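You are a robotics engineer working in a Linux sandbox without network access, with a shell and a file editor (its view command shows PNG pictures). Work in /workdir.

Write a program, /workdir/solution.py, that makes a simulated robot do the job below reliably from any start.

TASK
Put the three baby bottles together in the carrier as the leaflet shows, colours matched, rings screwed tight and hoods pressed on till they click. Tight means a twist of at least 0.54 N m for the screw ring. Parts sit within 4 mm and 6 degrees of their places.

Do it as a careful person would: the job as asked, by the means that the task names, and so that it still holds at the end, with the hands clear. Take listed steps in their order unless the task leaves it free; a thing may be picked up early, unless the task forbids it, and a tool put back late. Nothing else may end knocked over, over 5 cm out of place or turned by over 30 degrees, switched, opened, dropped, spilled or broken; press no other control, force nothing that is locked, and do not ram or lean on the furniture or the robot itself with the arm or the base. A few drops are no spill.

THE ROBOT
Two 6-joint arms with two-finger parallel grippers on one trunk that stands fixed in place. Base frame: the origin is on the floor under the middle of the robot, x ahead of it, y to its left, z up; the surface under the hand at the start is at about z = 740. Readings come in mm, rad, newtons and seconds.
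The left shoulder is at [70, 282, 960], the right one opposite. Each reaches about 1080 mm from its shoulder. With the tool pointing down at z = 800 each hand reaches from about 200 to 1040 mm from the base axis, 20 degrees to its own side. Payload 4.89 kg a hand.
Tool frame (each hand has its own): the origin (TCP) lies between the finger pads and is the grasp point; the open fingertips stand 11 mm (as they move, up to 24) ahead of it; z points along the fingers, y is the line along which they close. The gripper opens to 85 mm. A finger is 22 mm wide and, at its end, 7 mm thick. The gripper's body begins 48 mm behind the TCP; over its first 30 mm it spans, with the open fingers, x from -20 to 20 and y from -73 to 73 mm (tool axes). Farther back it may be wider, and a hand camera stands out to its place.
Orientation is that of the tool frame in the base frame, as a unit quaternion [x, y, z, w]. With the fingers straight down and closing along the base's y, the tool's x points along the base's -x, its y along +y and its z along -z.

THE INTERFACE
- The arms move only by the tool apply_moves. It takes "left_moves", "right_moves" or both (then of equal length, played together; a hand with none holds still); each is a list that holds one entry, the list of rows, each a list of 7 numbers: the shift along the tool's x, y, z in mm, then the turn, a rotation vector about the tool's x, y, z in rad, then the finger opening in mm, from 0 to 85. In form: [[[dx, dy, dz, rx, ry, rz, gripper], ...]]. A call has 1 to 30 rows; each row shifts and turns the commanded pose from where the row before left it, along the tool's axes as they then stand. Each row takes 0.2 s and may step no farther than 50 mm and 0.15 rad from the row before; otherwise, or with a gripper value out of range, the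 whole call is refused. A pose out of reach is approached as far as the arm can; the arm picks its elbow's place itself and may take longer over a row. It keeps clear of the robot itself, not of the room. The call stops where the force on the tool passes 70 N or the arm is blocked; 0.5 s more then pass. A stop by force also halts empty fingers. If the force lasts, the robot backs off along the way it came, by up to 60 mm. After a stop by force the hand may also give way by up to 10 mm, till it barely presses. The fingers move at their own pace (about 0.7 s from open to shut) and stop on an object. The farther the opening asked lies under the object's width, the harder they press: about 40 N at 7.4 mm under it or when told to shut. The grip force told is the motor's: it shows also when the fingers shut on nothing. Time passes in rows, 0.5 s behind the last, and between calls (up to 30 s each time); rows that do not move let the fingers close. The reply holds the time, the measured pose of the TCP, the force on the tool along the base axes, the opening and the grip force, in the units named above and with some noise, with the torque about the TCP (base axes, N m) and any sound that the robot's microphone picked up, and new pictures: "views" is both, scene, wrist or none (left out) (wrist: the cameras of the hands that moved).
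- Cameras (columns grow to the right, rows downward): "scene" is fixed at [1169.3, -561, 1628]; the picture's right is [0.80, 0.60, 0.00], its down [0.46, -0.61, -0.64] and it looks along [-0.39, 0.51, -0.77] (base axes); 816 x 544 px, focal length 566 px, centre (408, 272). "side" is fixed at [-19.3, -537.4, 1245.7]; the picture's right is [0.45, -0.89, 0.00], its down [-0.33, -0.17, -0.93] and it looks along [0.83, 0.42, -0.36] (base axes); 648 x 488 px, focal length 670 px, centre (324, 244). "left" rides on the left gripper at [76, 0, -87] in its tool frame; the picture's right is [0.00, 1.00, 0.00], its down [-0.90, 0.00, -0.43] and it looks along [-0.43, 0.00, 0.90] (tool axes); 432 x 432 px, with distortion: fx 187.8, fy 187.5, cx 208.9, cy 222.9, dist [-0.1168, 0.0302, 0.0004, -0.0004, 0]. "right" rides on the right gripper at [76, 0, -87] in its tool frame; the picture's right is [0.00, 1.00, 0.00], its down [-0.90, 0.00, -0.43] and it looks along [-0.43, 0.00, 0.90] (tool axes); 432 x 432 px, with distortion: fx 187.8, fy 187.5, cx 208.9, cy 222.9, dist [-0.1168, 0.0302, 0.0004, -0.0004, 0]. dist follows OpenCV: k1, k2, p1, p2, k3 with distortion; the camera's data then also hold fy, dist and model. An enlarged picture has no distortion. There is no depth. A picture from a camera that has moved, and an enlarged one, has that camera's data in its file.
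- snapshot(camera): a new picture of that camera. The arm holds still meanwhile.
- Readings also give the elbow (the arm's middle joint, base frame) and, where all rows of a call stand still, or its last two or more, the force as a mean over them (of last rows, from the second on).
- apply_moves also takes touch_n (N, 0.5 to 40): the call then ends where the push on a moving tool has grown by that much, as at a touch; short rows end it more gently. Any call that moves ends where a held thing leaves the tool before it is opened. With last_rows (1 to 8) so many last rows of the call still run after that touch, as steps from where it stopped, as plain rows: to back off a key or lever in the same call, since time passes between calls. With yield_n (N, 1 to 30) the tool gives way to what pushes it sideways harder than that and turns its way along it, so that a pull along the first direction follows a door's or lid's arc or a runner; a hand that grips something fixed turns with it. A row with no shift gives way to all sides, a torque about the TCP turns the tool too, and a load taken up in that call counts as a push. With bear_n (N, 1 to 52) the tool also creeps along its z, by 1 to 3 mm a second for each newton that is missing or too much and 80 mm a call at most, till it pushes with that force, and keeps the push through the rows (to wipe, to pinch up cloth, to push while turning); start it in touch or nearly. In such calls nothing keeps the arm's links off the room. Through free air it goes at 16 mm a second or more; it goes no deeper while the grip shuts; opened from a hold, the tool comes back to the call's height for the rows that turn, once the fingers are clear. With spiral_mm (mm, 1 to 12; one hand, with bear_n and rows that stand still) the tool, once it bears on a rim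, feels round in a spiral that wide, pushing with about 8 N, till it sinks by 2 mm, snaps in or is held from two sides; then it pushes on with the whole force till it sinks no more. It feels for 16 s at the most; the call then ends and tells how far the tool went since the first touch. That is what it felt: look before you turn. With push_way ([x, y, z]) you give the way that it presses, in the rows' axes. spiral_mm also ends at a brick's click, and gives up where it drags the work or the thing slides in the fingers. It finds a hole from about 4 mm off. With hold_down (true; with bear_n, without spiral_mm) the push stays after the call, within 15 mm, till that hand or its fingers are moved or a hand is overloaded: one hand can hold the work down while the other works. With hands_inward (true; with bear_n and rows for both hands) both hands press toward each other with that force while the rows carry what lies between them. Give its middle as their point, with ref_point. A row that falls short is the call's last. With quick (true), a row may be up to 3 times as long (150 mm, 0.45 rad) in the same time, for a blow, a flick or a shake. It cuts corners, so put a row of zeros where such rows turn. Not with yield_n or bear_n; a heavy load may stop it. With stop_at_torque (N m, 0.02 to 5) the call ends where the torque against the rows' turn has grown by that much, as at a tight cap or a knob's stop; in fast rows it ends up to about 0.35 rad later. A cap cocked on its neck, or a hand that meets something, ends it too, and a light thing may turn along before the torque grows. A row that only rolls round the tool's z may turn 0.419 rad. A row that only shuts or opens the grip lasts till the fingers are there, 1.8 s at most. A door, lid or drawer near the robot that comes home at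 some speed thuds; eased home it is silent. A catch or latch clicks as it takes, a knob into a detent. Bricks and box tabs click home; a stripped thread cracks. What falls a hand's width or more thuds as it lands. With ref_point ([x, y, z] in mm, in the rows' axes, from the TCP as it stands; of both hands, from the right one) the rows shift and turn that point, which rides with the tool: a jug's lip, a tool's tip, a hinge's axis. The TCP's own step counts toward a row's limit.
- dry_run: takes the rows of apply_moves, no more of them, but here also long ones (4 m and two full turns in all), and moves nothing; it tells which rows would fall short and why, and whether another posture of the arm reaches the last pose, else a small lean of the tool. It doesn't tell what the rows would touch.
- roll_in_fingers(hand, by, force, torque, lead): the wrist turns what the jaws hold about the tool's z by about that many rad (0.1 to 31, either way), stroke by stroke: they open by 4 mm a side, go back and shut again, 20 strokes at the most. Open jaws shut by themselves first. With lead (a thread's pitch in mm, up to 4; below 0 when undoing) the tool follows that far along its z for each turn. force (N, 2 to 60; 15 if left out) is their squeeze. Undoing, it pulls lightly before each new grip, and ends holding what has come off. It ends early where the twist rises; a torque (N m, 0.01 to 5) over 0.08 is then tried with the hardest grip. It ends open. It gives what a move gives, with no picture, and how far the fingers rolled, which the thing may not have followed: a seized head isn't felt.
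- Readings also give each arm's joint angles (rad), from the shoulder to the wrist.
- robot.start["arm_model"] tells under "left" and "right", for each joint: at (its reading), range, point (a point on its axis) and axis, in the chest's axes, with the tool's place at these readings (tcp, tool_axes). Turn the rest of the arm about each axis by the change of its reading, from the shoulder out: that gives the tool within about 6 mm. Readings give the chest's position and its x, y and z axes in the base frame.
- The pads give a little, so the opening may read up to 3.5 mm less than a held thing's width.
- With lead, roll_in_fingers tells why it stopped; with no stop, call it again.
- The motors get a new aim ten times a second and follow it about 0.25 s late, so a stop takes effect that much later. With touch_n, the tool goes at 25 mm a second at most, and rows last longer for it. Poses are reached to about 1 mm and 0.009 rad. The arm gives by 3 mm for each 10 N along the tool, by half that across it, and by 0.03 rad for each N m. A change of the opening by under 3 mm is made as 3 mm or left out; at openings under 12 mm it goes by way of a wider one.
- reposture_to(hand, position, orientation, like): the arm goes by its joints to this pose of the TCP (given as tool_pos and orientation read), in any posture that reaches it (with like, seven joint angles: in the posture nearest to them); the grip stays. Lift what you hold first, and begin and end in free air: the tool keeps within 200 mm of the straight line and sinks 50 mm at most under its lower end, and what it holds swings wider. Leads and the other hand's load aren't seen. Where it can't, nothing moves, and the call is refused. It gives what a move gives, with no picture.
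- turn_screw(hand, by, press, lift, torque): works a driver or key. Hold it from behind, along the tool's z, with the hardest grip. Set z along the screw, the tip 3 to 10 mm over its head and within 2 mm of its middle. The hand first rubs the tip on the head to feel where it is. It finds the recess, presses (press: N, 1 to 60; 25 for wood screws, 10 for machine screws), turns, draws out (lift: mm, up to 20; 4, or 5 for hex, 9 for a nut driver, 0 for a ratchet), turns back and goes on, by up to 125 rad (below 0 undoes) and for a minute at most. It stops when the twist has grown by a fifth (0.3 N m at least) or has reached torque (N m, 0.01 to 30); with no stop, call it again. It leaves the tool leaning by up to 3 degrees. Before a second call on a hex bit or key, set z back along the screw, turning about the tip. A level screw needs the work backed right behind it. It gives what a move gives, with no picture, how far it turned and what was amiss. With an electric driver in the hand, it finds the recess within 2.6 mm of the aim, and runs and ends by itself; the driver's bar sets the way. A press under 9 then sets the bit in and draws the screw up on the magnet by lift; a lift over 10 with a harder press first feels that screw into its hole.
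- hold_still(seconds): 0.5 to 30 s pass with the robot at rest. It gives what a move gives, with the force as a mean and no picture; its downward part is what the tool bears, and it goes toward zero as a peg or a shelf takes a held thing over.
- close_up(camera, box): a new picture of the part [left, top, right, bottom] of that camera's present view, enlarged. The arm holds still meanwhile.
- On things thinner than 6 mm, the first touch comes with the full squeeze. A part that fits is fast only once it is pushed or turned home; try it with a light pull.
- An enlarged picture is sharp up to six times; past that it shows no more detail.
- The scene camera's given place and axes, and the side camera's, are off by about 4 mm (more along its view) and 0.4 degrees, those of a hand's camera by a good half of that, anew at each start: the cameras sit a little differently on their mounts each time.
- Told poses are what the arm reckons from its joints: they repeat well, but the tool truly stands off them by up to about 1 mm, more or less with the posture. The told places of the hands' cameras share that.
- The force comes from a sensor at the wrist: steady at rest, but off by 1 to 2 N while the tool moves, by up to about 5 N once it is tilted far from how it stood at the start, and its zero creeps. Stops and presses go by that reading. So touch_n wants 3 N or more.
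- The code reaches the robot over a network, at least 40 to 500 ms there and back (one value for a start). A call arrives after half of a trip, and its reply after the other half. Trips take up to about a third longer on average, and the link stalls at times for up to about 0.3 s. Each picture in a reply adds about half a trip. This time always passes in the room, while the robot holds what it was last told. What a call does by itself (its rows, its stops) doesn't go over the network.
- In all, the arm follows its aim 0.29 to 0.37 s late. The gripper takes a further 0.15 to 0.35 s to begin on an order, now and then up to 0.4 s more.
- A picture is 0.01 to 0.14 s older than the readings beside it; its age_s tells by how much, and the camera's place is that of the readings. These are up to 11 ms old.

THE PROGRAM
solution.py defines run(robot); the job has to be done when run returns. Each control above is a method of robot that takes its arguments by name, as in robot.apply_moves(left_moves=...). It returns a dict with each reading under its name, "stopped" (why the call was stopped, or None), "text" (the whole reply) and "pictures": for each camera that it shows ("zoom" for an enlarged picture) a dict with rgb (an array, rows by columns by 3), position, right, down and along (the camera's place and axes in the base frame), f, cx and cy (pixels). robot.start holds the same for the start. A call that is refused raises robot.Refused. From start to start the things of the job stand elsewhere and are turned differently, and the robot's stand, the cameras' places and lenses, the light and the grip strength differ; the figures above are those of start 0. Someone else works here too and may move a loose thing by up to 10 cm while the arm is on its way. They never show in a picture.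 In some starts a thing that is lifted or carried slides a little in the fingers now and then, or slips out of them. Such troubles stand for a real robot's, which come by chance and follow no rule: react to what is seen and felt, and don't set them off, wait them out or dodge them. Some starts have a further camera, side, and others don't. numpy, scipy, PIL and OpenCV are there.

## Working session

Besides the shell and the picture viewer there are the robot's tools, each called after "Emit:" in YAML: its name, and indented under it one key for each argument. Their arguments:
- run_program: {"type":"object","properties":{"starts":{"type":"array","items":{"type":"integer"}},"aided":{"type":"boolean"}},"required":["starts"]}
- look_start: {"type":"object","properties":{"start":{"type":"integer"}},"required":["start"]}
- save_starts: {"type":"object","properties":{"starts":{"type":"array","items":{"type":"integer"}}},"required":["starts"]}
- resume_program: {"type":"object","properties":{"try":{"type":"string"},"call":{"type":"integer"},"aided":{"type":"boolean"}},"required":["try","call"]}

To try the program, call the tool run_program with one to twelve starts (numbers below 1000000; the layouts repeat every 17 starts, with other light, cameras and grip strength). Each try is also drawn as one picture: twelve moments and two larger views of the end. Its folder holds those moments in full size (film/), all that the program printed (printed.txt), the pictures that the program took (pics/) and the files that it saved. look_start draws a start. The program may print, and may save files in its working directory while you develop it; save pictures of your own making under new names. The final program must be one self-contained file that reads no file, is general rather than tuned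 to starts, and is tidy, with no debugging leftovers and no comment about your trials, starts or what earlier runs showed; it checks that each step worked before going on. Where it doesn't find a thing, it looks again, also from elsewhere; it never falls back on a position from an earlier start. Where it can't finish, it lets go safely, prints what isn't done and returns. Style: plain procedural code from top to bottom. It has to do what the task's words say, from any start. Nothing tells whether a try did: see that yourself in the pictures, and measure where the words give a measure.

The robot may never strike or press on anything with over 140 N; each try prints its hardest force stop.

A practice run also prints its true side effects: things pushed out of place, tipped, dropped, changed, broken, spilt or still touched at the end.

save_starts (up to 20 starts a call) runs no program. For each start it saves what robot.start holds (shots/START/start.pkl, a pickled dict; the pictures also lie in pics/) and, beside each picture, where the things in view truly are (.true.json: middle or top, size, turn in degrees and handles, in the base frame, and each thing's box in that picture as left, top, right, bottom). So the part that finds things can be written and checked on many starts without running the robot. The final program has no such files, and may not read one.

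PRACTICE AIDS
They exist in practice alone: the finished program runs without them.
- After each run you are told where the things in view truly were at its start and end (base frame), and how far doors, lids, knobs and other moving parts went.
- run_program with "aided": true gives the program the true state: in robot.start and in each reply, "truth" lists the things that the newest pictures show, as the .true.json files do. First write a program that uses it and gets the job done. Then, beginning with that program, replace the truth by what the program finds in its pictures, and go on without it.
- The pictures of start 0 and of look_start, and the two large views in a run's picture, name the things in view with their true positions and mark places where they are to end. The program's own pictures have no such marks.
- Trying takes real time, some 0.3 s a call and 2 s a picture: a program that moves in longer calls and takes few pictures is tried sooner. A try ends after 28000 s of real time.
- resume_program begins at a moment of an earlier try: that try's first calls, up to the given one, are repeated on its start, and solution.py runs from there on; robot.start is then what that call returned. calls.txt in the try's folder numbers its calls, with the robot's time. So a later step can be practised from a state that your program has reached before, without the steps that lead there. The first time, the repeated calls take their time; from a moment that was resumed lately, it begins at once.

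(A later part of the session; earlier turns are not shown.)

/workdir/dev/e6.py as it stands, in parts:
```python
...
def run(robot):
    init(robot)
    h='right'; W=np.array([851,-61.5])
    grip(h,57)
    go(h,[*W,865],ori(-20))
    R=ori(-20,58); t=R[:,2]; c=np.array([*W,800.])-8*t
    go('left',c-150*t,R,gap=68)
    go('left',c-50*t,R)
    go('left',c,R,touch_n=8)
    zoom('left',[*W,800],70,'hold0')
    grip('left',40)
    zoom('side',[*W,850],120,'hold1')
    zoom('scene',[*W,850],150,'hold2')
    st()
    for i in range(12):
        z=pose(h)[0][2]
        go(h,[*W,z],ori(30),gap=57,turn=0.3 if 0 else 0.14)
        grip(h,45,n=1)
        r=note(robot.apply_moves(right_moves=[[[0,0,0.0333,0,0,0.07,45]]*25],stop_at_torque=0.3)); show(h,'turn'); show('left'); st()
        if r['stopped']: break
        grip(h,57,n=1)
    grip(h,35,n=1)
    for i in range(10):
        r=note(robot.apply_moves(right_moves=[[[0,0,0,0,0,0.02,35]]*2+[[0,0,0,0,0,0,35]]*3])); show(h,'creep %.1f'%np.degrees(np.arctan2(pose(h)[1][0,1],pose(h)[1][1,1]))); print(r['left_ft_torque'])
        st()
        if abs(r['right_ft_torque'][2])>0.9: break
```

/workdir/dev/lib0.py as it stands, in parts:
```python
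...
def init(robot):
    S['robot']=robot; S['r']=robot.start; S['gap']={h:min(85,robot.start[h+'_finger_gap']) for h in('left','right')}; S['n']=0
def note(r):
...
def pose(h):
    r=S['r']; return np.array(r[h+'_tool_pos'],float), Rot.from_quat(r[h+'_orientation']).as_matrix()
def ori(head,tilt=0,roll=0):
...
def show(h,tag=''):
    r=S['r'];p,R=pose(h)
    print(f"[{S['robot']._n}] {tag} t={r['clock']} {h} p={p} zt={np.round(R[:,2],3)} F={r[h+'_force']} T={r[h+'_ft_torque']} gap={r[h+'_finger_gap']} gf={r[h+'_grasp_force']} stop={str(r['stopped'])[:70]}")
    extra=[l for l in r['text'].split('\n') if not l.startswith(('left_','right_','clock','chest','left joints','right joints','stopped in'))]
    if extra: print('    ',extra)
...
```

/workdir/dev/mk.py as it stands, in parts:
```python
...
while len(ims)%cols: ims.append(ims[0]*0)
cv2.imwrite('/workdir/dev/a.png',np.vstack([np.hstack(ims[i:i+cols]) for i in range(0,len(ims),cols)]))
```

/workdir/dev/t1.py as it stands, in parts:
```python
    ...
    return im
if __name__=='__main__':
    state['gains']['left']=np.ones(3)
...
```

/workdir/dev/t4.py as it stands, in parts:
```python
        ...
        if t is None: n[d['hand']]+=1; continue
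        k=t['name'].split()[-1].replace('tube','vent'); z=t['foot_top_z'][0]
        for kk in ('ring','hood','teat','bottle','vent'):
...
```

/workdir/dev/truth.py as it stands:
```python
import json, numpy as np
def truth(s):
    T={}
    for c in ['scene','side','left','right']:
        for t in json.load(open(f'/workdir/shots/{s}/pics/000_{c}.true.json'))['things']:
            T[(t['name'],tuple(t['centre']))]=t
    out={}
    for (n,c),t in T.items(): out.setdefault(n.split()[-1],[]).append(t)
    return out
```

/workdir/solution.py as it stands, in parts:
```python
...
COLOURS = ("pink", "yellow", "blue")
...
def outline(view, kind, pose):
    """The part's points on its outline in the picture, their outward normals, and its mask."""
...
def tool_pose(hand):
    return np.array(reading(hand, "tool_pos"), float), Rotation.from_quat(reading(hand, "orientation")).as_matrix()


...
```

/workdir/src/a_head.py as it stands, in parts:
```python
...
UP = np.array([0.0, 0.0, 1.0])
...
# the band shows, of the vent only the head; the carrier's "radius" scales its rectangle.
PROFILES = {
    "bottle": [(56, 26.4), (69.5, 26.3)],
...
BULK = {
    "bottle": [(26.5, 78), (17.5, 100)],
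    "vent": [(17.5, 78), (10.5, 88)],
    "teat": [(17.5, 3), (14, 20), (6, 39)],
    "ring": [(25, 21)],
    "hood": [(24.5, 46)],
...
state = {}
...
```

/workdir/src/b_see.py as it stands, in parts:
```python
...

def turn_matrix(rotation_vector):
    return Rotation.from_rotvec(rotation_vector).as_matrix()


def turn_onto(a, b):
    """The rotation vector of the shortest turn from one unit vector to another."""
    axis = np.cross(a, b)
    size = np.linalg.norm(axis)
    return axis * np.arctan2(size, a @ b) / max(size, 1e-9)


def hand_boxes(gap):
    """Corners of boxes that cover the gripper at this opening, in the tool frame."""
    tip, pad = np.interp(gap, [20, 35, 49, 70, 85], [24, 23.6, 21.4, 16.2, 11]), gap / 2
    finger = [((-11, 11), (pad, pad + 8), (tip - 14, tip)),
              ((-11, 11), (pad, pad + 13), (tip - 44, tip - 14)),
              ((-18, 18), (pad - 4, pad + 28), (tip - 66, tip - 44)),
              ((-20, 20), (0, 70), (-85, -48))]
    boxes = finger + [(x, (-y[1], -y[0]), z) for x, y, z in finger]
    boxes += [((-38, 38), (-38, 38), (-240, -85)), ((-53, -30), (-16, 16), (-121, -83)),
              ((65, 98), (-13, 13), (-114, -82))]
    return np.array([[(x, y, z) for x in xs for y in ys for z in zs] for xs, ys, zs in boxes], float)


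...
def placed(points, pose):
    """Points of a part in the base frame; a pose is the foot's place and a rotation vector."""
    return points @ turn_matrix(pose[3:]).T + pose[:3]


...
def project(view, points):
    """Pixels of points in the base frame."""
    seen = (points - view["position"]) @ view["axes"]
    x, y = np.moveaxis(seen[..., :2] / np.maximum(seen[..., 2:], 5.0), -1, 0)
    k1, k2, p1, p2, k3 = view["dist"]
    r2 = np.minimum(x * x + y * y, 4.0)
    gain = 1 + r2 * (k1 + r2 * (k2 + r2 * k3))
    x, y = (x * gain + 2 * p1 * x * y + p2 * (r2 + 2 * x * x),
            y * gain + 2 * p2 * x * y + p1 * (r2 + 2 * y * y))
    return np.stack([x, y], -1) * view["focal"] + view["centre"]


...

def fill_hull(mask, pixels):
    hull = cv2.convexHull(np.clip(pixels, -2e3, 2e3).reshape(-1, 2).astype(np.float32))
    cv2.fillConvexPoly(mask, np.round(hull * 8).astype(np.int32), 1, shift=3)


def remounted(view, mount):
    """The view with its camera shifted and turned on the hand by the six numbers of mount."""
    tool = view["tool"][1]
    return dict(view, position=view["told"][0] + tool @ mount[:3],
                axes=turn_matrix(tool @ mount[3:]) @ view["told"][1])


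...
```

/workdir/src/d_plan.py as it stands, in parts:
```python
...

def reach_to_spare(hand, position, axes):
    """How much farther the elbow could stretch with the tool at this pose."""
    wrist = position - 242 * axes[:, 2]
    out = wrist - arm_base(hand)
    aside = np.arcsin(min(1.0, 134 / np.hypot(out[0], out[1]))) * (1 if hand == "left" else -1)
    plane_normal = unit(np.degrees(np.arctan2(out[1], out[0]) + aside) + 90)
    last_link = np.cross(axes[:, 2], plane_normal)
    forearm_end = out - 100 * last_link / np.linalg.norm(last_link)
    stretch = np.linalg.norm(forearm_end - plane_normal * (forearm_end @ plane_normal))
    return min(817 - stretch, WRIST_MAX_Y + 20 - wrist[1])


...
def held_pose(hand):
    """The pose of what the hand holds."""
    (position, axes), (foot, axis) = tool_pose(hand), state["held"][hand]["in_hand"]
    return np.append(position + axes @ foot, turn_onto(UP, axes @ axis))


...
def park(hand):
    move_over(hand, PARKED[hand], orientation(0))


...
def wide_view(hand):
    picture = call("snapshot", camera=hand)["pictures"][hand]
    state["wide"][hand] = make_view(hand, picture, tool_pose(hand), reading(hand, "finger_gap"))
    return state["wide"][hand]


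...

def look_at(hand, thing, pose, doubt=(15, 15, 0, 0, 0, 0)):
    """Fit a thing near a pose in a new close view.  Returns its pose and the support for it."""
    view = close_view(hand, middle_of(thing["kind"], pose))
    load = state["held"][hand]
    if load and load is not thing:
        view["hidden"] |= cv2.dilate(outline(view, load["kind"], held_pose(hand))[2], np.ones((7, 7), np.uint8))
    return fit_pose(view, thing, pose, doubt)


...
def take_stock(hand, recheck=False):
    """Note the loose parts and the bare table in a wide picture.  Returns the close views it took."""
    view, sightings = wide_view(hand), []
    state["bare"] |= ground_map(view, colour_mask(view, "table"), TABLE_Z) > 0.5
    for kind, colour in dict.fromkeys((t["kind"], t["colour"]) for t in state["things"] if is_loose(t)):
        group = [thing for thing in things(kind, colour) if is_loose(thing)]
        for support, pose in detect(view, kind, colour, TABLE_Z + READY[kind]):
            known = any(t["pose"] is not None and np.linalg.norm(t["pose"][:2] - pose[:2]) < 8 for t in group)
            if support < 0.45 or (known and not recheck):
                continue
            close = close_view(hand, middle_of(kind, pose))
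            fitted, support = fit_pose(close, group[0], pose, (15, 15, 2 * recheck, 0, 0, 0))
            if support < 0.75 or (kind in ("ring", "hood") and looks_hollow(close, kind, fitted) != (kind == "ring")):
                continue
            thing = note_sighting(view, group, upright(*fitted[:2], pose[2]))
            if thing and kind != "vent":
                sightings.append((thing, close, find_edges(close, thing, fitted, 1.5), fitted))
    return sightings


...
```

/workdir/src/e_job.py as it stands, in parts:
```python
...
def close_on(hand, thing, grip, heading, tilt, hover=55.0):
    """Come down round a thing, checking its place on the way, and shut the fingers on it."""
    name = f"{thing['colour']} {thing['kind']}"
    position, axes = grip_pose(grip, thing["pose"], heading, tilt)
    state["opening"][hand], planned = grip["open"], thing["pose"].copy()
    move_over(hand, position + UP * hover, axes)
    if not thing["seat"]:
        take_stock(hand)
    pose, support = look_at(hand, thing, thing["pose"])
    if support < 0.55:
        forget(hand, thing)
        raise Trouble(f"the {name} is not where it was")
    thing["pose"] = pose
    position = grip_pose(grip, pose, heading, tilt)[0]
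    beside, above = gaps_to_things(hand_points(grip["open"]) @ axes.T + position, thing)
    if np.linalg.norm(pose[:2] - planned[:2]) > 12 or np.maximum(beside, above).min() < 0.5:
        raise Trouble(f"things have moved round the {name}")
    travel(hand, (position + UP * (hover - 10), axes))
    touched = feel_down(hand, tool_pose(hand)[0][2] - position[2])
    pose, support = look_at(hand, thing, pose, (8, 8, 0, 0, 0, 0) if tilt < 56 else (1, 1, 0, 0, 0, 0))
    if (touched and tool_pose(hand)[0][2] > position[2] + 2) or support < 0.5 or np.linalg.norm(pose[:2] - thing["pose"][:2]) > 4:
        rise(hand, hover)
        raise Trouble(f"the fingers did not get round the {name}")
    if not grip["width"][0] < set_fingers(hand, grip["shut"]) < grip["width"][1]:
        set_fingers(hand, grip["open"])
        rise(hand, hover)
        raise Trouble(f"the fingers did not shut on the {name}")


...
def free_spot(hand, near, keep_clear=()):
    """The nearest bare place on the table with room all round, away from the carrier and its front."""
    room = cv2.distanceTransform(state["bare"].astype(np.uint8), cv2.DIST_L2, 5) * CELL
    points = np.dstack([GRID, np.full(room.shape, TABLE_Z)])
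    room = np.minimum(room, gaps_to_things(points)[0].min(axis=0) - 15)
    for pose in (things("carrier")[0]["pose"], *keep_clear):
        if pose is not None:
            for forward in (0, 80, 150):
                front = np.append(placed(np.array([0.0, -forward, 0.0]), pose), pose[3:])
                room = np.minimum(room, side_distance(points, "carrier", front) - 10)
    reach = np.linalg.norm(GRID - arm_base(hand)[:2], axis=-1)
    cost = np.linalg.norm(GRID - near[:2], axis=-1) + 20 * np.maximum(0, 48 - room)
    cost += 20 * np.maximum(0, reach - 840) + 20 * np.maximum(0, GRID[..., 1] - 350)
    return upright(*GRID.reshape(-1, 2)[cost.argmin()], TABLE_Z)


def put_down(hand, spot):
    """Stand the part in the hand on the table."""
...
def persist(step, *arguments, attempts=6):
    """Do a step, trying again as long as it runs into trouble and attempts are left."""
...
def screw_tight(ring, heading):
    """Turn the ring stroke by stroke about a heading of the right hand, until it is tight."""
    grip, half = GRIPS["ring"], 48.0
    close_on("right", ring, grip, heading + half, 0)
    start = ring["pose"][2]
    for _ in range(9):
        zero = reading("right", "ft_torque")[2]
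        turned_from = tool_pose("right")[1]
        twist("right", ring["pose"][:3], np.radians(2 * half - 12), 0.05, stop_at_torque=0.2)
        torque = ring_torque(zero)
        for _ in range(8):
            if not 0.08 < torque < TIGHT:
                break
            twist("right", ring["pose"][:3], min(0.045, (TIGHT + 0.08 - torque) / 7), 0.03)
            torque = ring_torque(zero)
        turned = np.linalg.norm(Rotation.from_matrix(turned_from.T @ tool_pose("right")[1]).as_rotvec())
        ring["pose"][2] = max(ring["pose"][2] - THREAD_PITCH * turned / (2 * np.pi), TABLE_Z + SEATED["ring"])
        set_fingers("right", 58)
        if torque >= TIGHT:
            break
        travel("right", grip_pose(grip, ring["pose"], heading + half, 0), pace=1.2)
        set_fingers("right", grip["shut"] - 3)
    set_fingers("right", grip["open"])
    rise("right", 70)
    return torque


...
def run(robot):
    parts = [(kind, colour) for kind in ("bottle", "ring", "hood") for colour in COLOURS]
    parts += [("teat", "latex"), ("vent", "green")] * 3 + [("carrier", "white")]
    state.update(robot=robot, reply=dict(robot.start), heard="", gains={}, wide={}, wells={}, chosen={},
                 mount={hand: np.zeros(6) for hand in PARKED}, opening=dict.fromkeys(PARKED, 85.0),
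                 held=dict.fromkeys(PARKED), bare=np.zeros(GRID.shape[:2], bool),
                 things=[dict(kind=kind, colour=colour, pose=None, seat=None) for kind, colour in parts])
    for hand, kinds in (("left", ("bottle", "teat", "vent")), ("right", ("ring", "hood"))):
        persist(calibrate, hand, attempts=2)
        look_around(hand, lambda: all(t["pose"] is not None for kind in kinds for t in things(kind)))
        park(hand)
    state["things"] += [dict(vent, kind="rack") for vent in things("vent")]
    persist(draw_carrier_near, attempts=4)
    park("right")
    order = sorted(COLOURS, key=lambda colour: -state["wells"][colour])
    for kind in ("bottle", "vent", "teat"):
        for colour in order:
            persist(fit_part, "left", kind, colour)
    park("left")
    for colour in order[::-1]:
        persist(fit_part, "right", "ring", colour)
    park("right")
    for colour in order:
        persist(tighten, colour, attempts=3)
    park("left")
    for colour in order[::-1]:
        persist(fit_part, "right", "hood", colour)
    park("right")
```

```bash
cd /workdir; cat > dev/hooks.py <<'E'


# ======== development hooks
import pickle as _pk, sys as _sys, time as _time, traceback as _tb
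_log=open('log.txt','w'); _meta=[]; _G=globals(); _run=run; _truth={}
np.set_printoptions(precision=1,suppress=True,linewidth=220)
def _n(): return getattr(state['robot'],'_n',0)
def _say(*a): print(f"[{_n()} {state['reply']['clock']:.0f}]",*a,file=_log,flush=True)
def _nm(a): return f"{a['colour']}-{a['kind']}" if isinstance(a,dict) and 'kind' in a else ('' if isinstance(a,(dict,tuple,list)) or callable(a) else str(np.round(a,1) if isinstance(a,(float,np.ndarray)) else a))
def _trace(name):
    f=_G[name]
    def g(*a,**k):
        _say('>',name,*map(_nm,a))
        try: return f(*a,**k)
        except Trouble as e:
            if not hasattr(e,'said'): _say('!!! TROUBLE',e); e.said=1
            raise
    _G[name]=g
for _x in 'calibrate find_carrier draw_carrier_near set_aside fit_part tighten close_on put_down press_hood stand_up finish_check'.split():
    if _x in _G: _trace(_x)
_call=call
def call(name,**a):
    r=_call(name,**a)
    if name=='apply_moves':
        h='left' if 'left_moves' in a else 'right'; o={k:v for k,v in a.items() if 'moves' not in k and k!='push_way'}
        ex=[l for l in r['text'].split('\n') if l and not l.startswith(('left_','right_','clock','chest','left joints','right joints'))]
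        _say('  ',h[0],len(a[h+'_moves'][0]),o or '',np.array(r[h+'_tool_pos']),'F',np.array(r[h+'_force']),'Tz',r[h+'_ft_torque'][2],'gap',r[h+'_finger_gap'],r[h+'_grasp_force'],' | '.join(ex)[:230])
    elif 'truth' in r: _truth['now']=r['truth']
    return r
_mv=make_view
def make_view(hand,picture,tool,gap):
    v=_mv(hand,picture,tool,gap); v['n']=_n()
    _meta.append(dict(n=_n(),hand=hand,tool=tool,gap=gap,mount=state['mount'][hand],gains=state['gains'][hand],cam={k:x for k,x in picture.items() if k!='rgb'},fits=[],truth=_truth.get('now')))
    return v
_fp=fit_pose
def fit_pose(view,thing,guess,doubt,*a):
    p,s=_fp(view,thing,guess,doubt,*a); who=_sys._getframe(1).f_code.co_name
    if who not in('detect','<lambda>','<listcomp>','<genexpr>'):
        if who=='look_at': who=_sys._getframe(2).f_code.co_name
        T=[t for t in _truth.get('now') or [] if thing['kind'] in t['name'].replace('vented','').replace('bottle ','')]
        err=''
        if T:
            mid=placed(UP*BULK[thing['kind']][-1][1]/2,p); t=min(T,key=lambda t:np.linalg.norm(t['centre']-mid)); err=f"err {mid-t['centre']} tilt {t['tilt']}"
        _say('    fit',who,_nm(thing),f'sup {s:.2f}',p[:3],'d',(p-guess)*[1,1,1,57,57,57],err)
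        [m for m in _meta if m['n']==view['n']][-1]['fits'].append((thing['kind'],thing['colour'],guess,doubt,p,s))
    return p,s
def run(robot):
    t=_time.process_time()
    try: _run(robot)
    except BaseException as e:
        _say('CRASH',_tb.format_exc()); print('CRASH',repr(e)[:200])
    _say('END cpu',_time.process_time()-t,{h:m*[1,1,1,57,57,57] for h,m in state['mount'].items()}); _pk.dump(_meta,open('meta.pkl','wb'))
E
cat > dev/build.sh <<'E'
cd /workdir; cat src/[a-z]_*.py > dev/clean.py; cat dev/clean.py dev/hooks.py > dev/hooked.py
E
cat > dev/mock.py <<'E'
"""Kinematic stand-in for the simulator: flat pictures, no physics."""
import sys,os,pickle,numpy as np,cv2,time
sys.path.insert(0,'/workdir/dev')
from truth import truth
from scipy.spatial.transform import Rotation as Rot
M={}; exec(open('/workdir/dev/clean.py').read(),M)
RGB=dict(pink=(200,90,130),yellow=(210,170,30),blue=(50,100,190),latex=(200,150,85),green=(90,170,85),white=(190,190,190))
WID=dict(bottle=35.4,vent=34.5,teat=23,ring=48.8,hood=43)
class Refused(Exception): pass
class Robot:
    Refused=Refused
    def __init__(s,n,hook=None):
        st=pickle.load(open(f'/workdir/shots/{n}/start.pkl','rb')); s.start=st; s._n=0; s.t=0; s.hook=hook; s.rng=np.random.default_rng(n)
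        s.P={h:(np.array(st[h+'_tool_pos'],float),Rot.from_quat(st[h+'_orientation']).as_matrix()) for h in('left','right')}
        s.gap=dict(left=85,right=85); s.ask=dict(s.gap); s.hold=dict(left=None,right=None); s.T=[]; s.tq=0; s.bumps=set()
        for k,L in truth(n).items():
            k=k.replace('tube','vent')
            for i,t in enumerate(L):
                col={'vent':'green','teat':'latex','carrier':'white'}.get(k) or M['COLOURS'][i]
                s.T.append(dict(kind=k,colour=col,p=np.array([*t['centre'][:2],t['foot_top_z'][0]],float),R=Rot.from_euler('z',t['yaw'] if k=='carrier' else 0,degrees=True).as_matrix(),turn=0))
        s.rack=[t['p'].copy() for t in s.T if t['kind']=='vent']; s.car=[t for t in s.T if t['kind']=='carrier'][0]
        s.mount={h:s.rng.normal(size=6)*np.repeat([2,.003],3) for h in s.P}
    def pose(s,t): return np.append(t['p'],Rot.from_matrix(t['R']).as_rotvec())
    def floor(s,t):
        near=lambda k,d:[o for o in s.T if o['kind']==k and o is not t and np.linalg.norm(o['p'][:2]-t['p'][:2])<d]
        if t['kind']=='carrier': return 740
        if t['R'][2,2]<.9:
            return 740+(M['BULK'][t['kind']][-1][1] if t['R'][2,2]<-.9 else M['BULK'][t['kind']][0][0])
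        if t['kind']!='bottle' and near('bottle',3): return {'ring':841-min(4,t['turn']*3/6.28),'hood':850+(t['turn']==0)}.get(t['kind'],740+M['SEATED'][t['kind']])
        if t['kind']=='vent' and any(np.linalg.norm(r[:2]-t['p'][:2])<2 for r in s.rack): return 751
        q=s.car['R'].T@(t['p']-s.car['p'])
        if abs(q[0])<135 and abs(q[1])<42: return 746 if t['kind']=='bottle' and min(np.hypot(q[0]-a,q[1]) for a in(-90,0,90))<2.5 else 774
        return 740
    def reply(s,stopped=None,text=''):
        r=dict(stopped=stopped,text=text,clock=s.t,pictures={})
        for h,(p,R) in s.P.items():
            r.update({h+'_tool_pos':p.round(1).tolist(),h+'_orientation':Rot.from_matrix(R).as_quat().round(3).tolist(),h+'_force':[0,0,0],h+'_ft_torque':[0,0,round(s.tq,2)*(h=='right')],h+'_finger_gap':s.gap[h],h+'_grasp_force':0})
        return r
    def fingers(s,h,g):
        p,R=s.P[h]; s.ask[h]=g; t=s.hold[h]
        if t and g>s.gap[h]+.5:
            if not t.get('body'):
                t=t['t']; z=t['R'][:,2]
                if z[2]>.9: t['R']=M['turn_matrix'](M['turn_onto'](z,M['UP']))@t['R']
                t['p'][2]=s.floor(t)
            s.hold[h]=None; s.tq=0
        elif t: return
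        elif g<s.gap[h]:
            tip=p+R[:,2]*17; c=[]
            for t in s.T:
                q=t['R'].T@(tip-t['p'])
                if t['kind']=='carrier':
                    if np.hypot(q[0],q[1]+34.5)<6 and q[2]<34: c.append((0,t,14.8))
                elif np.hypot(*q[:2])<14 and {'vent':60}.get(t['kind'],0)<q[2]<M['BULK'][t['kind']][-1][1]+1:
                    c.append(({'ring':49,'hood':50}.get(t['kind'],30)*-1,t,51.2 if t['kind']=='bottle' and q[2]<75 else WID[t['kind']]))
            if c:
                _,t,w=min(c,key=lambda a:a[0])
                if w>=g:
                    if t['kind']!='carrier': t['p']=t['p']-R[:,1]*((t['p']+t['R'][:,2]*(t['R'][:,2]@(tip-t['p']))-p)@R[:,1])
                    s.hold[h]=dict(t=t,p=R.T@(t['p']-p),R=R.T@t['R'],body=w==51.2 and t['R'][2,2]>.9); s.gap[h]=w; return
        s.gap[h]=g
    def apply_moves(s,left_moves=None,right_moves=None,**o):
        s._n+=1; s.t+=.7; h='left' if left_moves else 'right'; rows=np.array((left_moves or right_moves)[0]); text=''
        assert 1<=len(rows)<=30 and np.isfinite(rows).all()
        assert np.linalg.norm(rows[:,:3],axis=1).max()<=50 and np.linalg.norm(rows[:,3:6],axis=1).max()<=.15,rows
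        for r in rows:
            s.t+=.2; s.fingers(h,r[6]); p,R=s.P[h]; p1,R1=p+R@r[:3],R@Rot.from_rotvec(r[3:6]).as_matrix(); k=s.hold[h]; stop=None
            if M['reach_to_spare'](h,p1,R1)<0: s.bumps.add(('reach',h,s._n))
            if k and not k['body']:
                t=k['t']; t['p'],t['R']=p1+R1@k['p'],R1@k['R']
                if t['kind']=='ring' and 830<t['p'][2]<843:
                    t['turn']+=max(0,r[5]); s.tq=max(0,min(t['turn']-8.2,s.tq/6+r[5]))*6
                    if s.tq>o.get('stop_at_torque',9): stop='torque'
                if t['kind']=='hood' and o.get('bear_n',0)>25: text='heard: snap'; t['turn']=1
                d=s.floor(t)-t['p'][2]
                if (d>0 and abs(t['R'][2,2])>.95) or 'bear_n' in o:
                    if d>8 and 'touch_n' not in o: s.bumps.add(('ram',h,s._n))
                    p1=p1+[0,0,d]; t['p'][2]+=d
                    if 'touch_n' in o: stop='touch'
            s.P[h]=p1,R1
            pts=M['hand_points'](s.gap[h])@R1.T+p1
            for t in s.T:
                if t['R'][2,2]>.9 and all(not k or k['t'] is not t for k in s.hold.values()) and not(t['kind'] in('carrier','vent') or t['kind']=='teat' and s.gap[h]<30):
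                    d=M['side_distance'](pts,t['kind'],t['p'])
                    if any(((d<a-2.5)&(pts[:,2]<t['p'][2]+b-2)).any() for a,b in M['BULK'][t['kind']]): s.bumps.add((t['kind'],h,s._n))
            if s.hook: stop=s.hook(s,h) or stop
            if stop: return s.reply(stop,text)
        return s.reply(None,text)
    def picture(s,h,box=None):
        s._n+=1; s.t+=.4; p,R=s.P[h]; A=R@np.array([[0,1,0],[-.902,0,-.431],[-.431,0,.902]]).T; A/=np.linalg.norm(A,axis=0)
        c=dict(position=p+R@[76,0,-87],right=A[:,0],down=A[:,1],along=A[:,2],f=187.8,cx=208.9,cy=222.9,dist=[-.1168,.0302,0,0,0])
        if box:
            assert box[2]>box[0] and box[3]>box[1],box
            u=cv2.undistortPoints(((np.reshape(box,(2,1,2))-[208.9,222.9])/187.8),np.eye(3),np.array(c.pop('dist')))[:,0]
            c['f']=432/np.ptp(u,axis=0).max(); c['cx'],c['cy']=216-c['f']*u.mean(0)
        v=M['remounted'](dict(told=(c['position'],A),tool=(p,R),focal=np.array([c['f']]*2),centre=np.array([c['cx'],c['cy']]),dist=np.array(c.get('dist',np.zeros(5))),hidden=np.zeros((432,432),np.uint8)),s.mount[h])
        im=np.zeros((432,432,3),np.uint8); im[:]=(88,120,101)
        def hull(P,col):
            if ((P-v['position'])@v['axes'][:,2]).min()<10: return
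            m=np.zeros((432,432),np.uint8); M['fill_hull'](m,M['project'](v,P)); im[m>0]=col
        disc=lambda r,z:np.array([r*M['unit'](a)+[0,0,z] for a in range(0,360,15)])
        for r in s.rack: hull(np.vstack([disc(33,-11),disc(33,66)])+r,RGB['white'])
        for t in sorted(s.T,key=lambda t:(t['kind']!='carrier',t['p'][2]+M['PROFILES'][t['kind']][0][0]>800 and t['p'][2]+M['PROFILES'][t['kind']][0][0],-np.linalg.norm(t['p']-v['position']))):
            q=s.pose(t)
            if (t['p']-v['position'])@v['axes'][:,2]<20: continue
            m=M['outline'](v,t['kind'],q)[2]; im[cv2.erode(m,np.ones((2,2),np.uint8))>0 if 0 else m>0]=RGB[t['colour']]
            if t['kind']=='ring' and t['R'][2,2]>.9 and t['p'][2]<800: hull(M['placed'](disc(14,20),q),(20,20,20))
            if t['kind']=='carrier' and (t['R'].T@(v['position']-t['p']))[1]<-42:
                for a,col in zip((-90,0,90),M['COLOURS']): hull(M['placed'](np.array([(a+i,-42,j) for i in(-20,20) for j in(8,26)]),q),RGB[col])
        for b in M['hand_boxes'](s.gap[h])[[0,1,2,4,5,6]]: hull(b@R.T+p,(30,30,30))
        c['rgb']=cv2.GaussianBlur(im,(0,0),.7); return c
    def snapshot(s,camera): return dict(pictures={camera:s.picture(camera)},text='',stopped=None,clock=s.t)
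    def close_up(s,camera,box): return dict(pictures={'zoom':s.picture(camera,box)},text='',stopped=None,clock=s.t)
def trial(n,hook=None,tag=''):
    os.makedirs(f'/tmp/mock{n}{tag}',exist_ok=True); os.chdir(f'/tmp/mock{n}{tag}')
    r=Robot(n,hook); M['state'].update(robot=r,reply=r.start); c0=s0=r.car['p'].copy(); G={}; exec(compile(open('/workdir/dev/hooked.py').read(),'/workdir/dev/hooked.py','exec'),G); t=time.time(); G['run'](r)
    ok=sum(t['kind']!='carrier' and abs(t['p'][2]-740-M['SEATED'][t['kind']])<.6 for t in r.T)
    print(n,tag,'seated',ok,'t',round(r.t),'calls',r._n,'real',round(time.time()-t),'carrier',(r.car['p']-c0).round()[:2],'bumps',sorted(r.bumps,key=lambda b:b[2])[:5],flush=True)
if __name__=='__main__':
    for n in sys.argv[1:]: trial(int(n))
E
sh dev/build.sh; python3 dev/mock.py 0; tail -25 /tmp/mock0/log.txt | cut -c1-200
```

```text
CRASH AssertionError(array([[ 0. ,  0. ,  0. ,  0. ,  0. , -0. , 58. ],
       [ 0. ,  0. ,  0. ,  0. ,  0. , -0. , 58. ],
       [ 0. ,  0. ,  0. ,  0. ,  0. , -0.1, 58. ],
       [ 0. ,  0. ,  0. ,  0. , 
0  seated 9 t 479 calls 339 real 21 carrier [-30. -10.] bumps []
    r=_call(name,**a)
  File "/workdir/dev/hooked.py", line 371, in call
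    state["reply"] = {**state["reply"], **getattr(state["robot"], name)(**arguments)}
                                          ~~~~~~~~~~~~~~~~~~~~~~~~~~~~~^^^^^^^^^^^^^
  File "/workdir/dev/mock.py", line 65, in apply_moves
    assert np.linalg.norm(rows[:,:3],axis=1).max()<=50 and np.linalg.norm(rows[:,3:6],axis=1).max()<=.15,rows
           ^^^^^^^^^^^^^^^^^^^^^^^^^^^^^^^^^^^^^^^^^^^^^^^^^^^^^^^^^^^^^^^^^^^^^^^^^^^^^^^^^^^^^^^^^^^^^
AssertionError: [[ 0.   0.   0.   0.   0.  -0.  58. ]
 [ 0.   0.   0.   0.   0.  -0.  58. ]
 [ 0.   0.   0.   0.   0.  -0.1 58. ]
 [ 0.   0.   0.   0.   0.  -0.1 58. ]
 [-0.   0.   0.   0.   0.  -0.1 58. ]
 [-0.   0.   0.   0.   0.  -0.1 58. ]
 [-0.   0.   0.   0.   0.  -0.1 58. ]
 [-0.   0.   0.   0.   0.  -0.2 58. ]
 [-0.   0.   0.   0.   0.  -0.1 58. ]
 [-0.   0.   0.   0.   0.  -0.1 58. ]
 [-0.   0.   0.   0.   0.  -0.1 58. ]
 [-0.   0.   0.   0.   0.  -0.1 58. ]
 [-0.   0.   0.   0.   0.  -0.1 58. ]
 [-0.   0.   0.   0.   0.  -0.  58. ]
 [-0.   0.   0.   0.   0.  -0.  58. ]
 [ 0.   0.   0.   0.   0.   0.  58. ]]

[339 479] END cpu 20.723914145 {'left': array([ 0.1, -0.3,  2.5,  0. , -0.1,  0. ]), 'right': array([ 2.2,  1.9, -0.4, -0.2, -0.1, -0. ])}
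```

```bash
cd /workdir; sed -i 's/, pace=1.2)/)/' src/e_job.py; sh dev/build.sh; export OMP_NUM_THREADS=1; (python3 dev/mock.py 0 1 2 3 4 5 6 7 8 > /tmp/m1.txt 2>&1 & python3 dev/mock.py 9 10 11 12 13 14 15 16 > /tmp/m2.txt 2>&1; wait); cat /tmp/m1.txt /tmp/m2.txt | cut -c1-220 | uniq -c
```

```text
      1 0  seated 15 t 843 calls 514 real 27 carrier [-30. -10.] bumps []
      1 1  seated 15 t 848 calls 521 real 28 carrier [-20. -10.] bumps []
      1 2  seated 15 t 872 calls 537 real 28 carrier [-80. -60.] bumps []
      1 3  seated 15 t 849 calls 523 real 27 carrier [-20.  10.] bumps []
      1 Trying again: the yellow ring is not where it was.
      1 4  seated 15 t 881 calls 551 real 29 carrier [-40. -50.] bumps []
      1 5  seated 15 t 845 calls 517 real 27 carrier [-20.  10.] bumps []
      1 6  seated 15 t 848 calls 528 real 27 carrier [-50. -30.] bumps []
      1 7  seated 15 t 876 calls 538 real 27 carrier [-80. -20.] bumps []
      1 8  seated 15 t 843 calls 521 real 27 carrier [-70. -20.] bumps []
      1 9  seated 15 t 845 calls 519 real 26 carrier [-50. -10.] bumps []
      1 10  seated 15 t 871 calls 539 real 29 carrier [-80. -40.] bumps []
      1 11  seated 15 t 869 calls 530 real 29 carrier [-30. -10.] bumps []
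      1 Trying again: something is in the carrier's way.
      1 12  seated 15 t 891 calls 546 real 33 carrier [-20.  -0.] bumps []
      1 13  seated 15 t 854 calls 524 real 27 carrier [-20. -20.] bumps []
      1 14  seated 15 t 840 calls 521 real 28 carrier [-20. -20.] bumps []
      1 15  seated 15 t 847 calls 519 real 26 carrier [-80. -40.] bumps []
      1 Trying again: things have moved round the blue hood.
      1 16  seated 15 t 850 calls 526 real 27 carrier [-20. -10.] bumps []
```

```bash
cd /workdir; sh dev/build.sh; cp dev/hooked.py solution.py; grep -n "TROUBLE" -B6 /tmp/mock4/log.txt /tmp/mock16/log.txt | cut -c1-200 | head -20; df -h . | tail -1
```

```text
/tmp/mock4/log.txt-297-[293 396] > fit_part right ring yellow
/tmp/mock4/log.txt-298-[293 396] > close_on right yellow-ring  -2.8 0
/tmp/mock4/log.txt-299-[294 401]    r 22  [ 782.5 -454.9  820.4] F [0 0 0] Tz 0 gap 62.0 0 
/tmp/mock4/log.txt-300-[296 402]     fit take_stock yellow-ring sup 0.41 [ 794.4 -457.   740. ] d [-1.3 -0.3  0.   0.   0.   0. ] 
/tmp/mock4/log.txt-301-[297 402]     fit take_stock blue-hood sup 0.79 [ 889.3 -276.7  740. ] d [ 0.7 -0.1  0.   0.   0.   0. ] 
/tmp/mock4/log.txt-302-[298 403]     fit close_on yellow-ring sup 0.55 [ 782.2 -456.   740. ] d [ 0.1 -1.1  0.   0.   0.   0. ] 
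/tmp/mock4/log.txt:303:[298 403] !!! TROUBLE the yellow ring is not where it was
--
/tmp/mock16/log.txt-523-[502 816]     fit fit_part yellow-hood sup 0.79 [802.6 -66.2 850. ] d [0.2 0.  0.  0.  0.  0. ] 
/tmp/mock16/log.txt-524-[502 816] > fit_part right hood blue
/tmp/mock16/log.txt-525-[502 816] > close_on right blue-hood  -0.2 0
/tmp/mock16/log.txt-526-[503 819]    r 13  [ 802.1 -265.1  835. ] F [0 0 0] Tz 0 gap 64.0 0 
/tmp/mock16/log.txt-527-[505 820]     fit take_stock blue-hood sup 1.00 [ 943.  -272.3  740. ] d [ 0.9 -0.1  0.   0.   0.   0. ] 
/tmp/mock16/log.txt-528-[506 820]     fit close_on blue-hood sup 1.00 [ 943.  -272.3  740. ] d [-0.1  0.   0.   0.   0.   0. ] 
/tmp/mock16/log.txt:529:[506 820] !!! TROUBLE things have moved round the blue hood
/dev/vda        252G  1.9G   80G   3% /
```

Emit:
run_program:
  starts: [0]
  aided: true

```text
start 0: the program ran to its end; ended at 403 s after 210 calls; force stops 0; side effects: none; picture: runs/015_start0/film.png
truly, at the start (base frame, mm): bottle carrier middle [850.0, -61.0, 757.0], turned -110.0 degrees; vented bottle middle [796.0, 217.0, 790.0], turned -83.0 degrees; vent tube middle [971.0, 286.0, 795.0], turned -62.0 degrees; latex teat middle [748.0, 320.0, 759.0], turned -62.0 degrees; vented bottle middle [839.0, 140.0, 790.0], turned -94.0 degrees; vent tube middle [1001.0, 229.0, 795.0], turned -62.0 degrees; latex teat middle [711.0, 238.0, 759.0], turned -105.0 degrees; vented bottle middle [875.0, 277.0, 790.0], turned -95.0 degrees; vent tube middle [1031.0, 171.0, 795.0], turned -62.0 degrees; latex teat middle [669.0, 98.0, 759.0], turned -78.0 degrees; screw ring middle [783.0, -469.0, 750.0], turned -55.0 degrees; bottle hood middle [801.0, -290.0, 763.0], turned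 -79.0 degrees; screw ring middle [721.0, -264.0, 750.0], turned -82.0 degrees; bottle hood middle [903.0, -376.0, 763.0], turned -84.0 degrees; screw ring middle [747.0, -376.0, 750.0], turned -87.0 degrees; bottle hood middle [883.0, -272.0, 763.0], turned -64.0 degrees
truly, at the end (base frame, mm): bottle carrier middle [811.0, -71.0, 757.0], turned -90.0 degrees; vented bottle middle [815.0, 282.0, 766.0], turned -17.0 degrees; vent tube middle [971.0, 286.0, 795.0], turned -62.0 degrees; latex teat middle [748.0, 320.0, 759.0], turned -62.0 degrees; vented bottle middle [810.0, -72.0, 796.0], turned -108.0 degrees; vent tube middle [1001.0, 229.0, 795.0], turned -62.0 degrees; latex teat middle [711.0, 238.0, 759.0], turned -105.0 degrees; vented bottle middle [812.0, -162.0, 796.0], turned -120.0 degrees; vent tube middle [1031.0, 171.0, 795.0], turned -62.0 degrees; latex teat middle [669.0, 98.0, 759.0], turned -78.0 degrees; screw ring middle [783.0, -469.0, 750.0], turned -55.0 degrees; bottle hood middle [801.0, -290.0, 763.0], turned -79.0 degrees; screw ring middle [721.0, -264.0, 750.0], turned -82.0 degrees; bottle hood middle [903.0, -376.0, 763.0], turned -84.0 degrees; screw ring middle [747.0, -376.0, 750.0], turned -87.0 degrees; bottle hood middle [883.0, -272.0, 763.0], turned -64.0 degrees
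Trying again: the left hand was stopped on its way: stopped in row 5 (left hand): the held thing left the tool; the commanded pose is now the measured one.
Trying again: the pink bottle slipped out of the fingers.
Trying again: the pink bottle cannot be found.
Trying again: the pink bottle cannot be found.
Trying again: the pink bottle cannot be found.
CRASH Trouble('the pink bottle cannot be found')
```

```bash
cd /workdir; grep -n "fit_part\|END" runs/015_start0/log.txt | head -12 | cut -c1-200; awk '/> fit_part left bottle/{c++} c==1 && /fit /||c==1&&/touch/' runs/015_start0/log.txt | cut -c1-210; echo; awk '/> fit_part left bottle/{c++} c>=3 && c<=4' runs/015_start0/log.txt | cut -c1-230 | head -24; ls runs/015_start0; du -sh runs/015_start0
```

```text
93:[99 151] > fit_part left bottle blue
112:[118 188]     fit fit_part blue-bottle sup 0.90 [ 811.3 -162.3  746. ] d [ 0.6 -0.9  0.   0.   0.   0. ] err [-0.7 -0.3  0. ] tilt 0
113:[118 188] > fit_part left bottle yellow
131:[136 222]     fit fit_part yellow-bottle sup 1.00 [810.1 -72.3 746. ] d [-0.8 -0.3  0.   0.   0.   0. ] err [ 0.1 -0.3  0. ] tilt 0
132:[136 222] > fit_part left bottle pink
143:[145 239] > fit_part left bottle pink
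148:[147 242] > fit_part left bottle pink
158:[163 281] > fit_part left bottle pink
168:[179 321] > fit_part left bottle pink
178:[195 362] > fit_part left bottle pink
193:    persist(fit_part, "left", kind, colour)
200:  File "solution.py", line 993, in fit_part
[102 154]     fit close_on blue-bottle sup 1.00 [875.2 276.6 740. ] d [-0.5 -0.1  0.   0.   0.   0. ] err [ 0.2 -0.4  0. ] tilt 0
[104 161]    l 9 {'touch_n': 5.0} [869.8 277.7 849.2] F [1.5 0.6 0.2] Tz 0.0 gap 58.4 0.0 
[105 161]     fit close_on blue-bottle sup 0.96 [874.8 276.8 740. ] d [-0.4  0.2  0.   0.   0.   0. ] err [-0.2 -0.2  0. ] tilt 0
[107 164]     fit pick_up blue-bottle sup 1.00 [875.3 277.1 740. ] d [0.  0.5 0.  0.  0.  0. ] err [ 0.3 -0.9  0. ] tilt 0
[110 174]     fit check_load blue-bottle sup 0.96 [ 810.5 -160.4  786.2] d [-0.1  0.4  0.   0.   0.   0. ] err [-0.3 -0.6 -0.8] tilt 0
[111 174]     fit refit_carrier white-carrier sup 0.72 [810.5 -71.4 740. ] d [-1.9 -0.1  0.   0.   0.   0.3] err [-0.5 -0.4  0. ] tilt 0
[114 181]    l 6 {'touch_n': 5.0} [ 806.8 -158.9  860.9] F [ 0.6  0.2 -0.8] Tz 0.02 gap 35.6 36.4 
[115 183]    l 5 {'touch_n': 5.0} [ 806.8 -159.1  855.1] F [1.1 0.  2.5] Tz 0.0 gap 35.6 36.8 
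[118 188]     fit fit_part blue-bottle sup 0.90 [ 811.3 -162.3  746. ] d [ 0.6 -0.9  0.   0.   0.   0. ] err [-0.7 -0.3  0. ] tilt 0

[136 222] > fit_part left bottle pink
[136 222] > close_on left pink-bottle  -15.5 10
[137 227]    l 12  [793.5 216.6 902.4] F [ 0.3 -0.1  0. ] Tz 0.01 gap 58.0 0.1 
[139 227]     fit close_on pink-bottle sup 1.00 [795.7 216.2 740. ] d [-0.5  0.   0.   0.   0.   0. ] err [-0.3 -0.8  0. ] tilt 0
[140 230]    l 3  [793.3 217.5 892.7] F [ 0.2  0.1 -0.3] Tz 0.02 gap 58.0 0.0 
[141 233]    l 9 {'touch_n': 5.0} [793.3 217.5 847.7] F [1.3 0.  0.5] Tz 0.03 gap 58.0 0.1 
[142 233]     fit close_on pink-bottle sup 1.00 [795.4 216.3 740. ] d [-0.3  0.1  0.   0.   0.   0. ] err [-0.6 -0.7  0. ] tilt 0
[143 236]    l 3  [793.3 217.4 847.9] F [1.  0.3 0.1] Tz 0.02 gap 35.6 37.9 
[144 236]     fit pick_up pink-bottle sup 1.00 [796.  216.9 740. ] d [0.3 0.7 0.  0.  0.  0. ] err [-0.  -0.1  0. ] tilt 1
[145 239]    l 16  [793.6 215.3 892.6] F [ 0.7 -0.7 -0.4] Tz 0.0 gap 24.8 0.1 stopped in row 5 (left hand): the held thing left the tool; the commanded pose is now the measured one
[145 239] !!! TROUBLE the left hand was stopped on its way: stopped in row 5 (left hand): the held thing left the tool; the commanded pose is now the measured one
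[145 239] > fit_part left bottle pink
[146 239]     fit check_load pink-bottle sup 0.00 [796.3 214.8 784.7] d [0. 0. 0. 0. 0. 0.] err [-18.7 -67.2  68.7] tilt 90
[146 239]     fit check_load pink-bottle sup 0.00 [796.3 214.8 784.7] d [0. 0. 0. 0. 0. 0.] err [-18.7 -67.2  68.7] tilt 90
[147 242]    l 3  [793.7 215.2 892.6] F [ 0.3 -0.7 -0.3] Tz 0.01 gap 58.0 0.0 
[147 242] !!! TROUBLE the pink bottle slipped out of the fingers
calls.txt
film
film.png
log.txt
meta.pkl
pics
printed.txt
solution.py
34M	runs/015_start0
```

View /workdir/runs/015_start0/film.png

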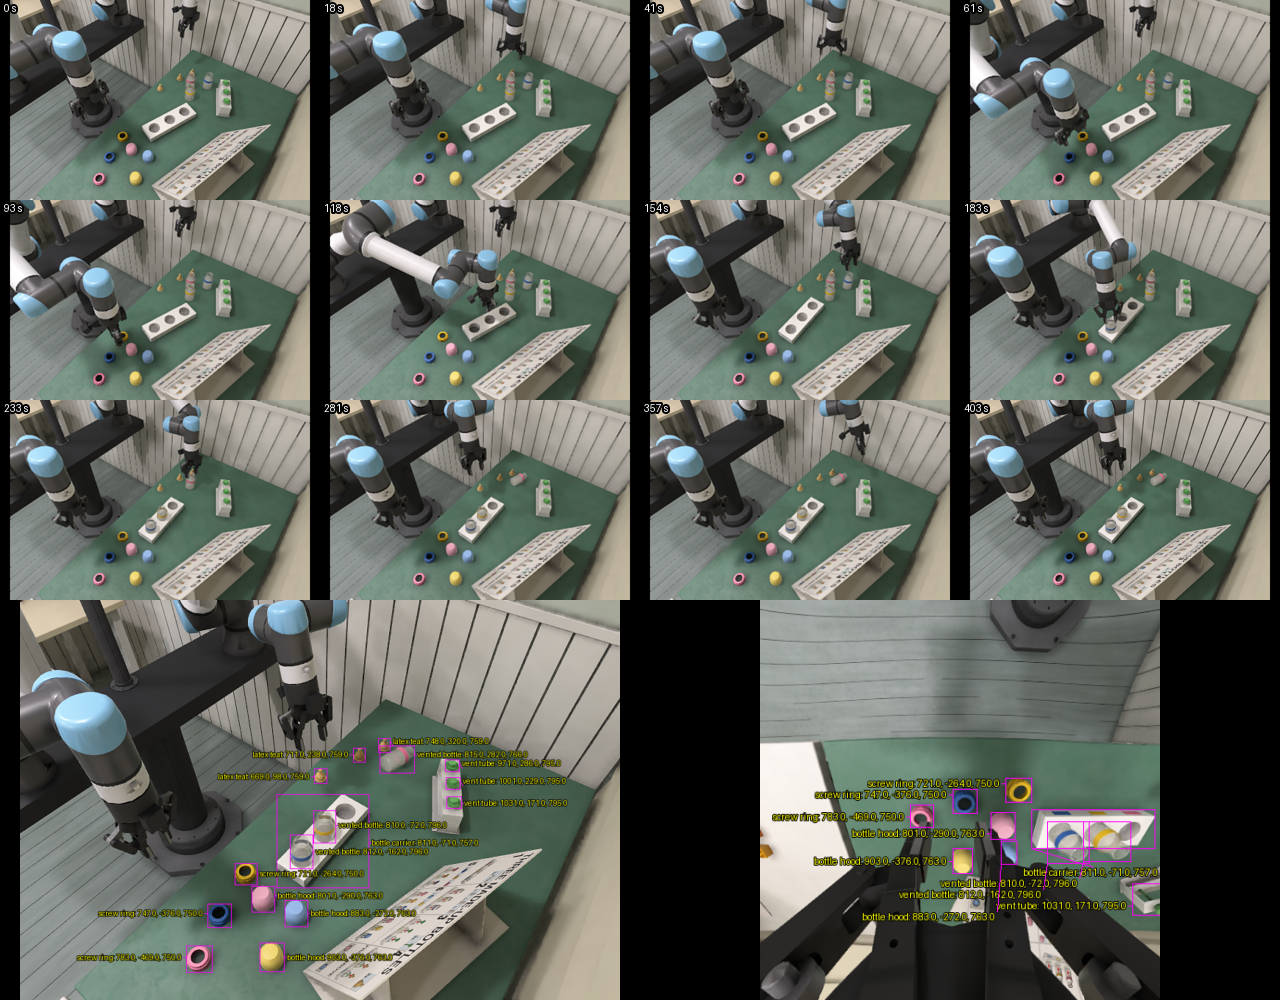

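```bash
cd /workdir; python3 - <<'E'
s=open('src/e_job.py').read()
a=s.index('    order = sorted(COLOURS')
s=s[:a]+'''    order = sorted(COLOURS, key=lambda colour: state["wells"][colour])
    undone = {}
    for hand, kind in (("left", "bottle"), ("left", "vent"), ("left", "teat"), ("right", "ring"), ("left", "tight"),
                       ("right", "hood")):
        for colour in order[::-1] if hand == "left" else order:
            if colour not in undone:
                try:
                    persist(tighten, colour, attempts=3) if kind == "tight" else persist(fit_part, hand, kind, colour, attempts=4)
                except Trouble as trouble:
                    undone[colour] = kind
                    print("GAVE UP", kind, colour, trouble)
                    if state["held"][hand]:
                        put_down(hand, free_spot(hand, tool_pose(hand)[0]))
        park(hand)
'''
open('src/e_job.py','w').write(s)
s=open('src/d_plan.py').read()
s=s.replace('''    view, sightings = wide_view(hand), []
''','''    view, sightings = wide_view(hand), []
    for thing in state["things"]:
        if thing["seat"]:
            hide(view, thing["kind"], thing["pose"])
''')
s=s.replace('''        view["hidden"] |= cv2.dilate(outline(view, load["kind"], held_pose(hand))[2], np.ones((7, 7), np.uint8))
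''','''        hide(view, load["kind"], held_pose(hand))
''')
s=s.replace('''def look_at(''','''def hide(view, kind, pose):
    """Have the patch of the picture that this part covers left out of account."""
    view["hidden"] |= cv2.dilate(outline(view, kind, pose)[2], np.ones((7, 7), np.uint8))


def look_at(''')
open('src/d_plan.py','w').write(s)
E
sh dev/build.sh; cp dev/hooked.py solution.py; python3 dev/mock.py 16
```

```text
Trying again: things have moved round the blue hood.
16  seated 15 t 854 calls 526 real 26 carrier [-20. -10.] bumps []
```

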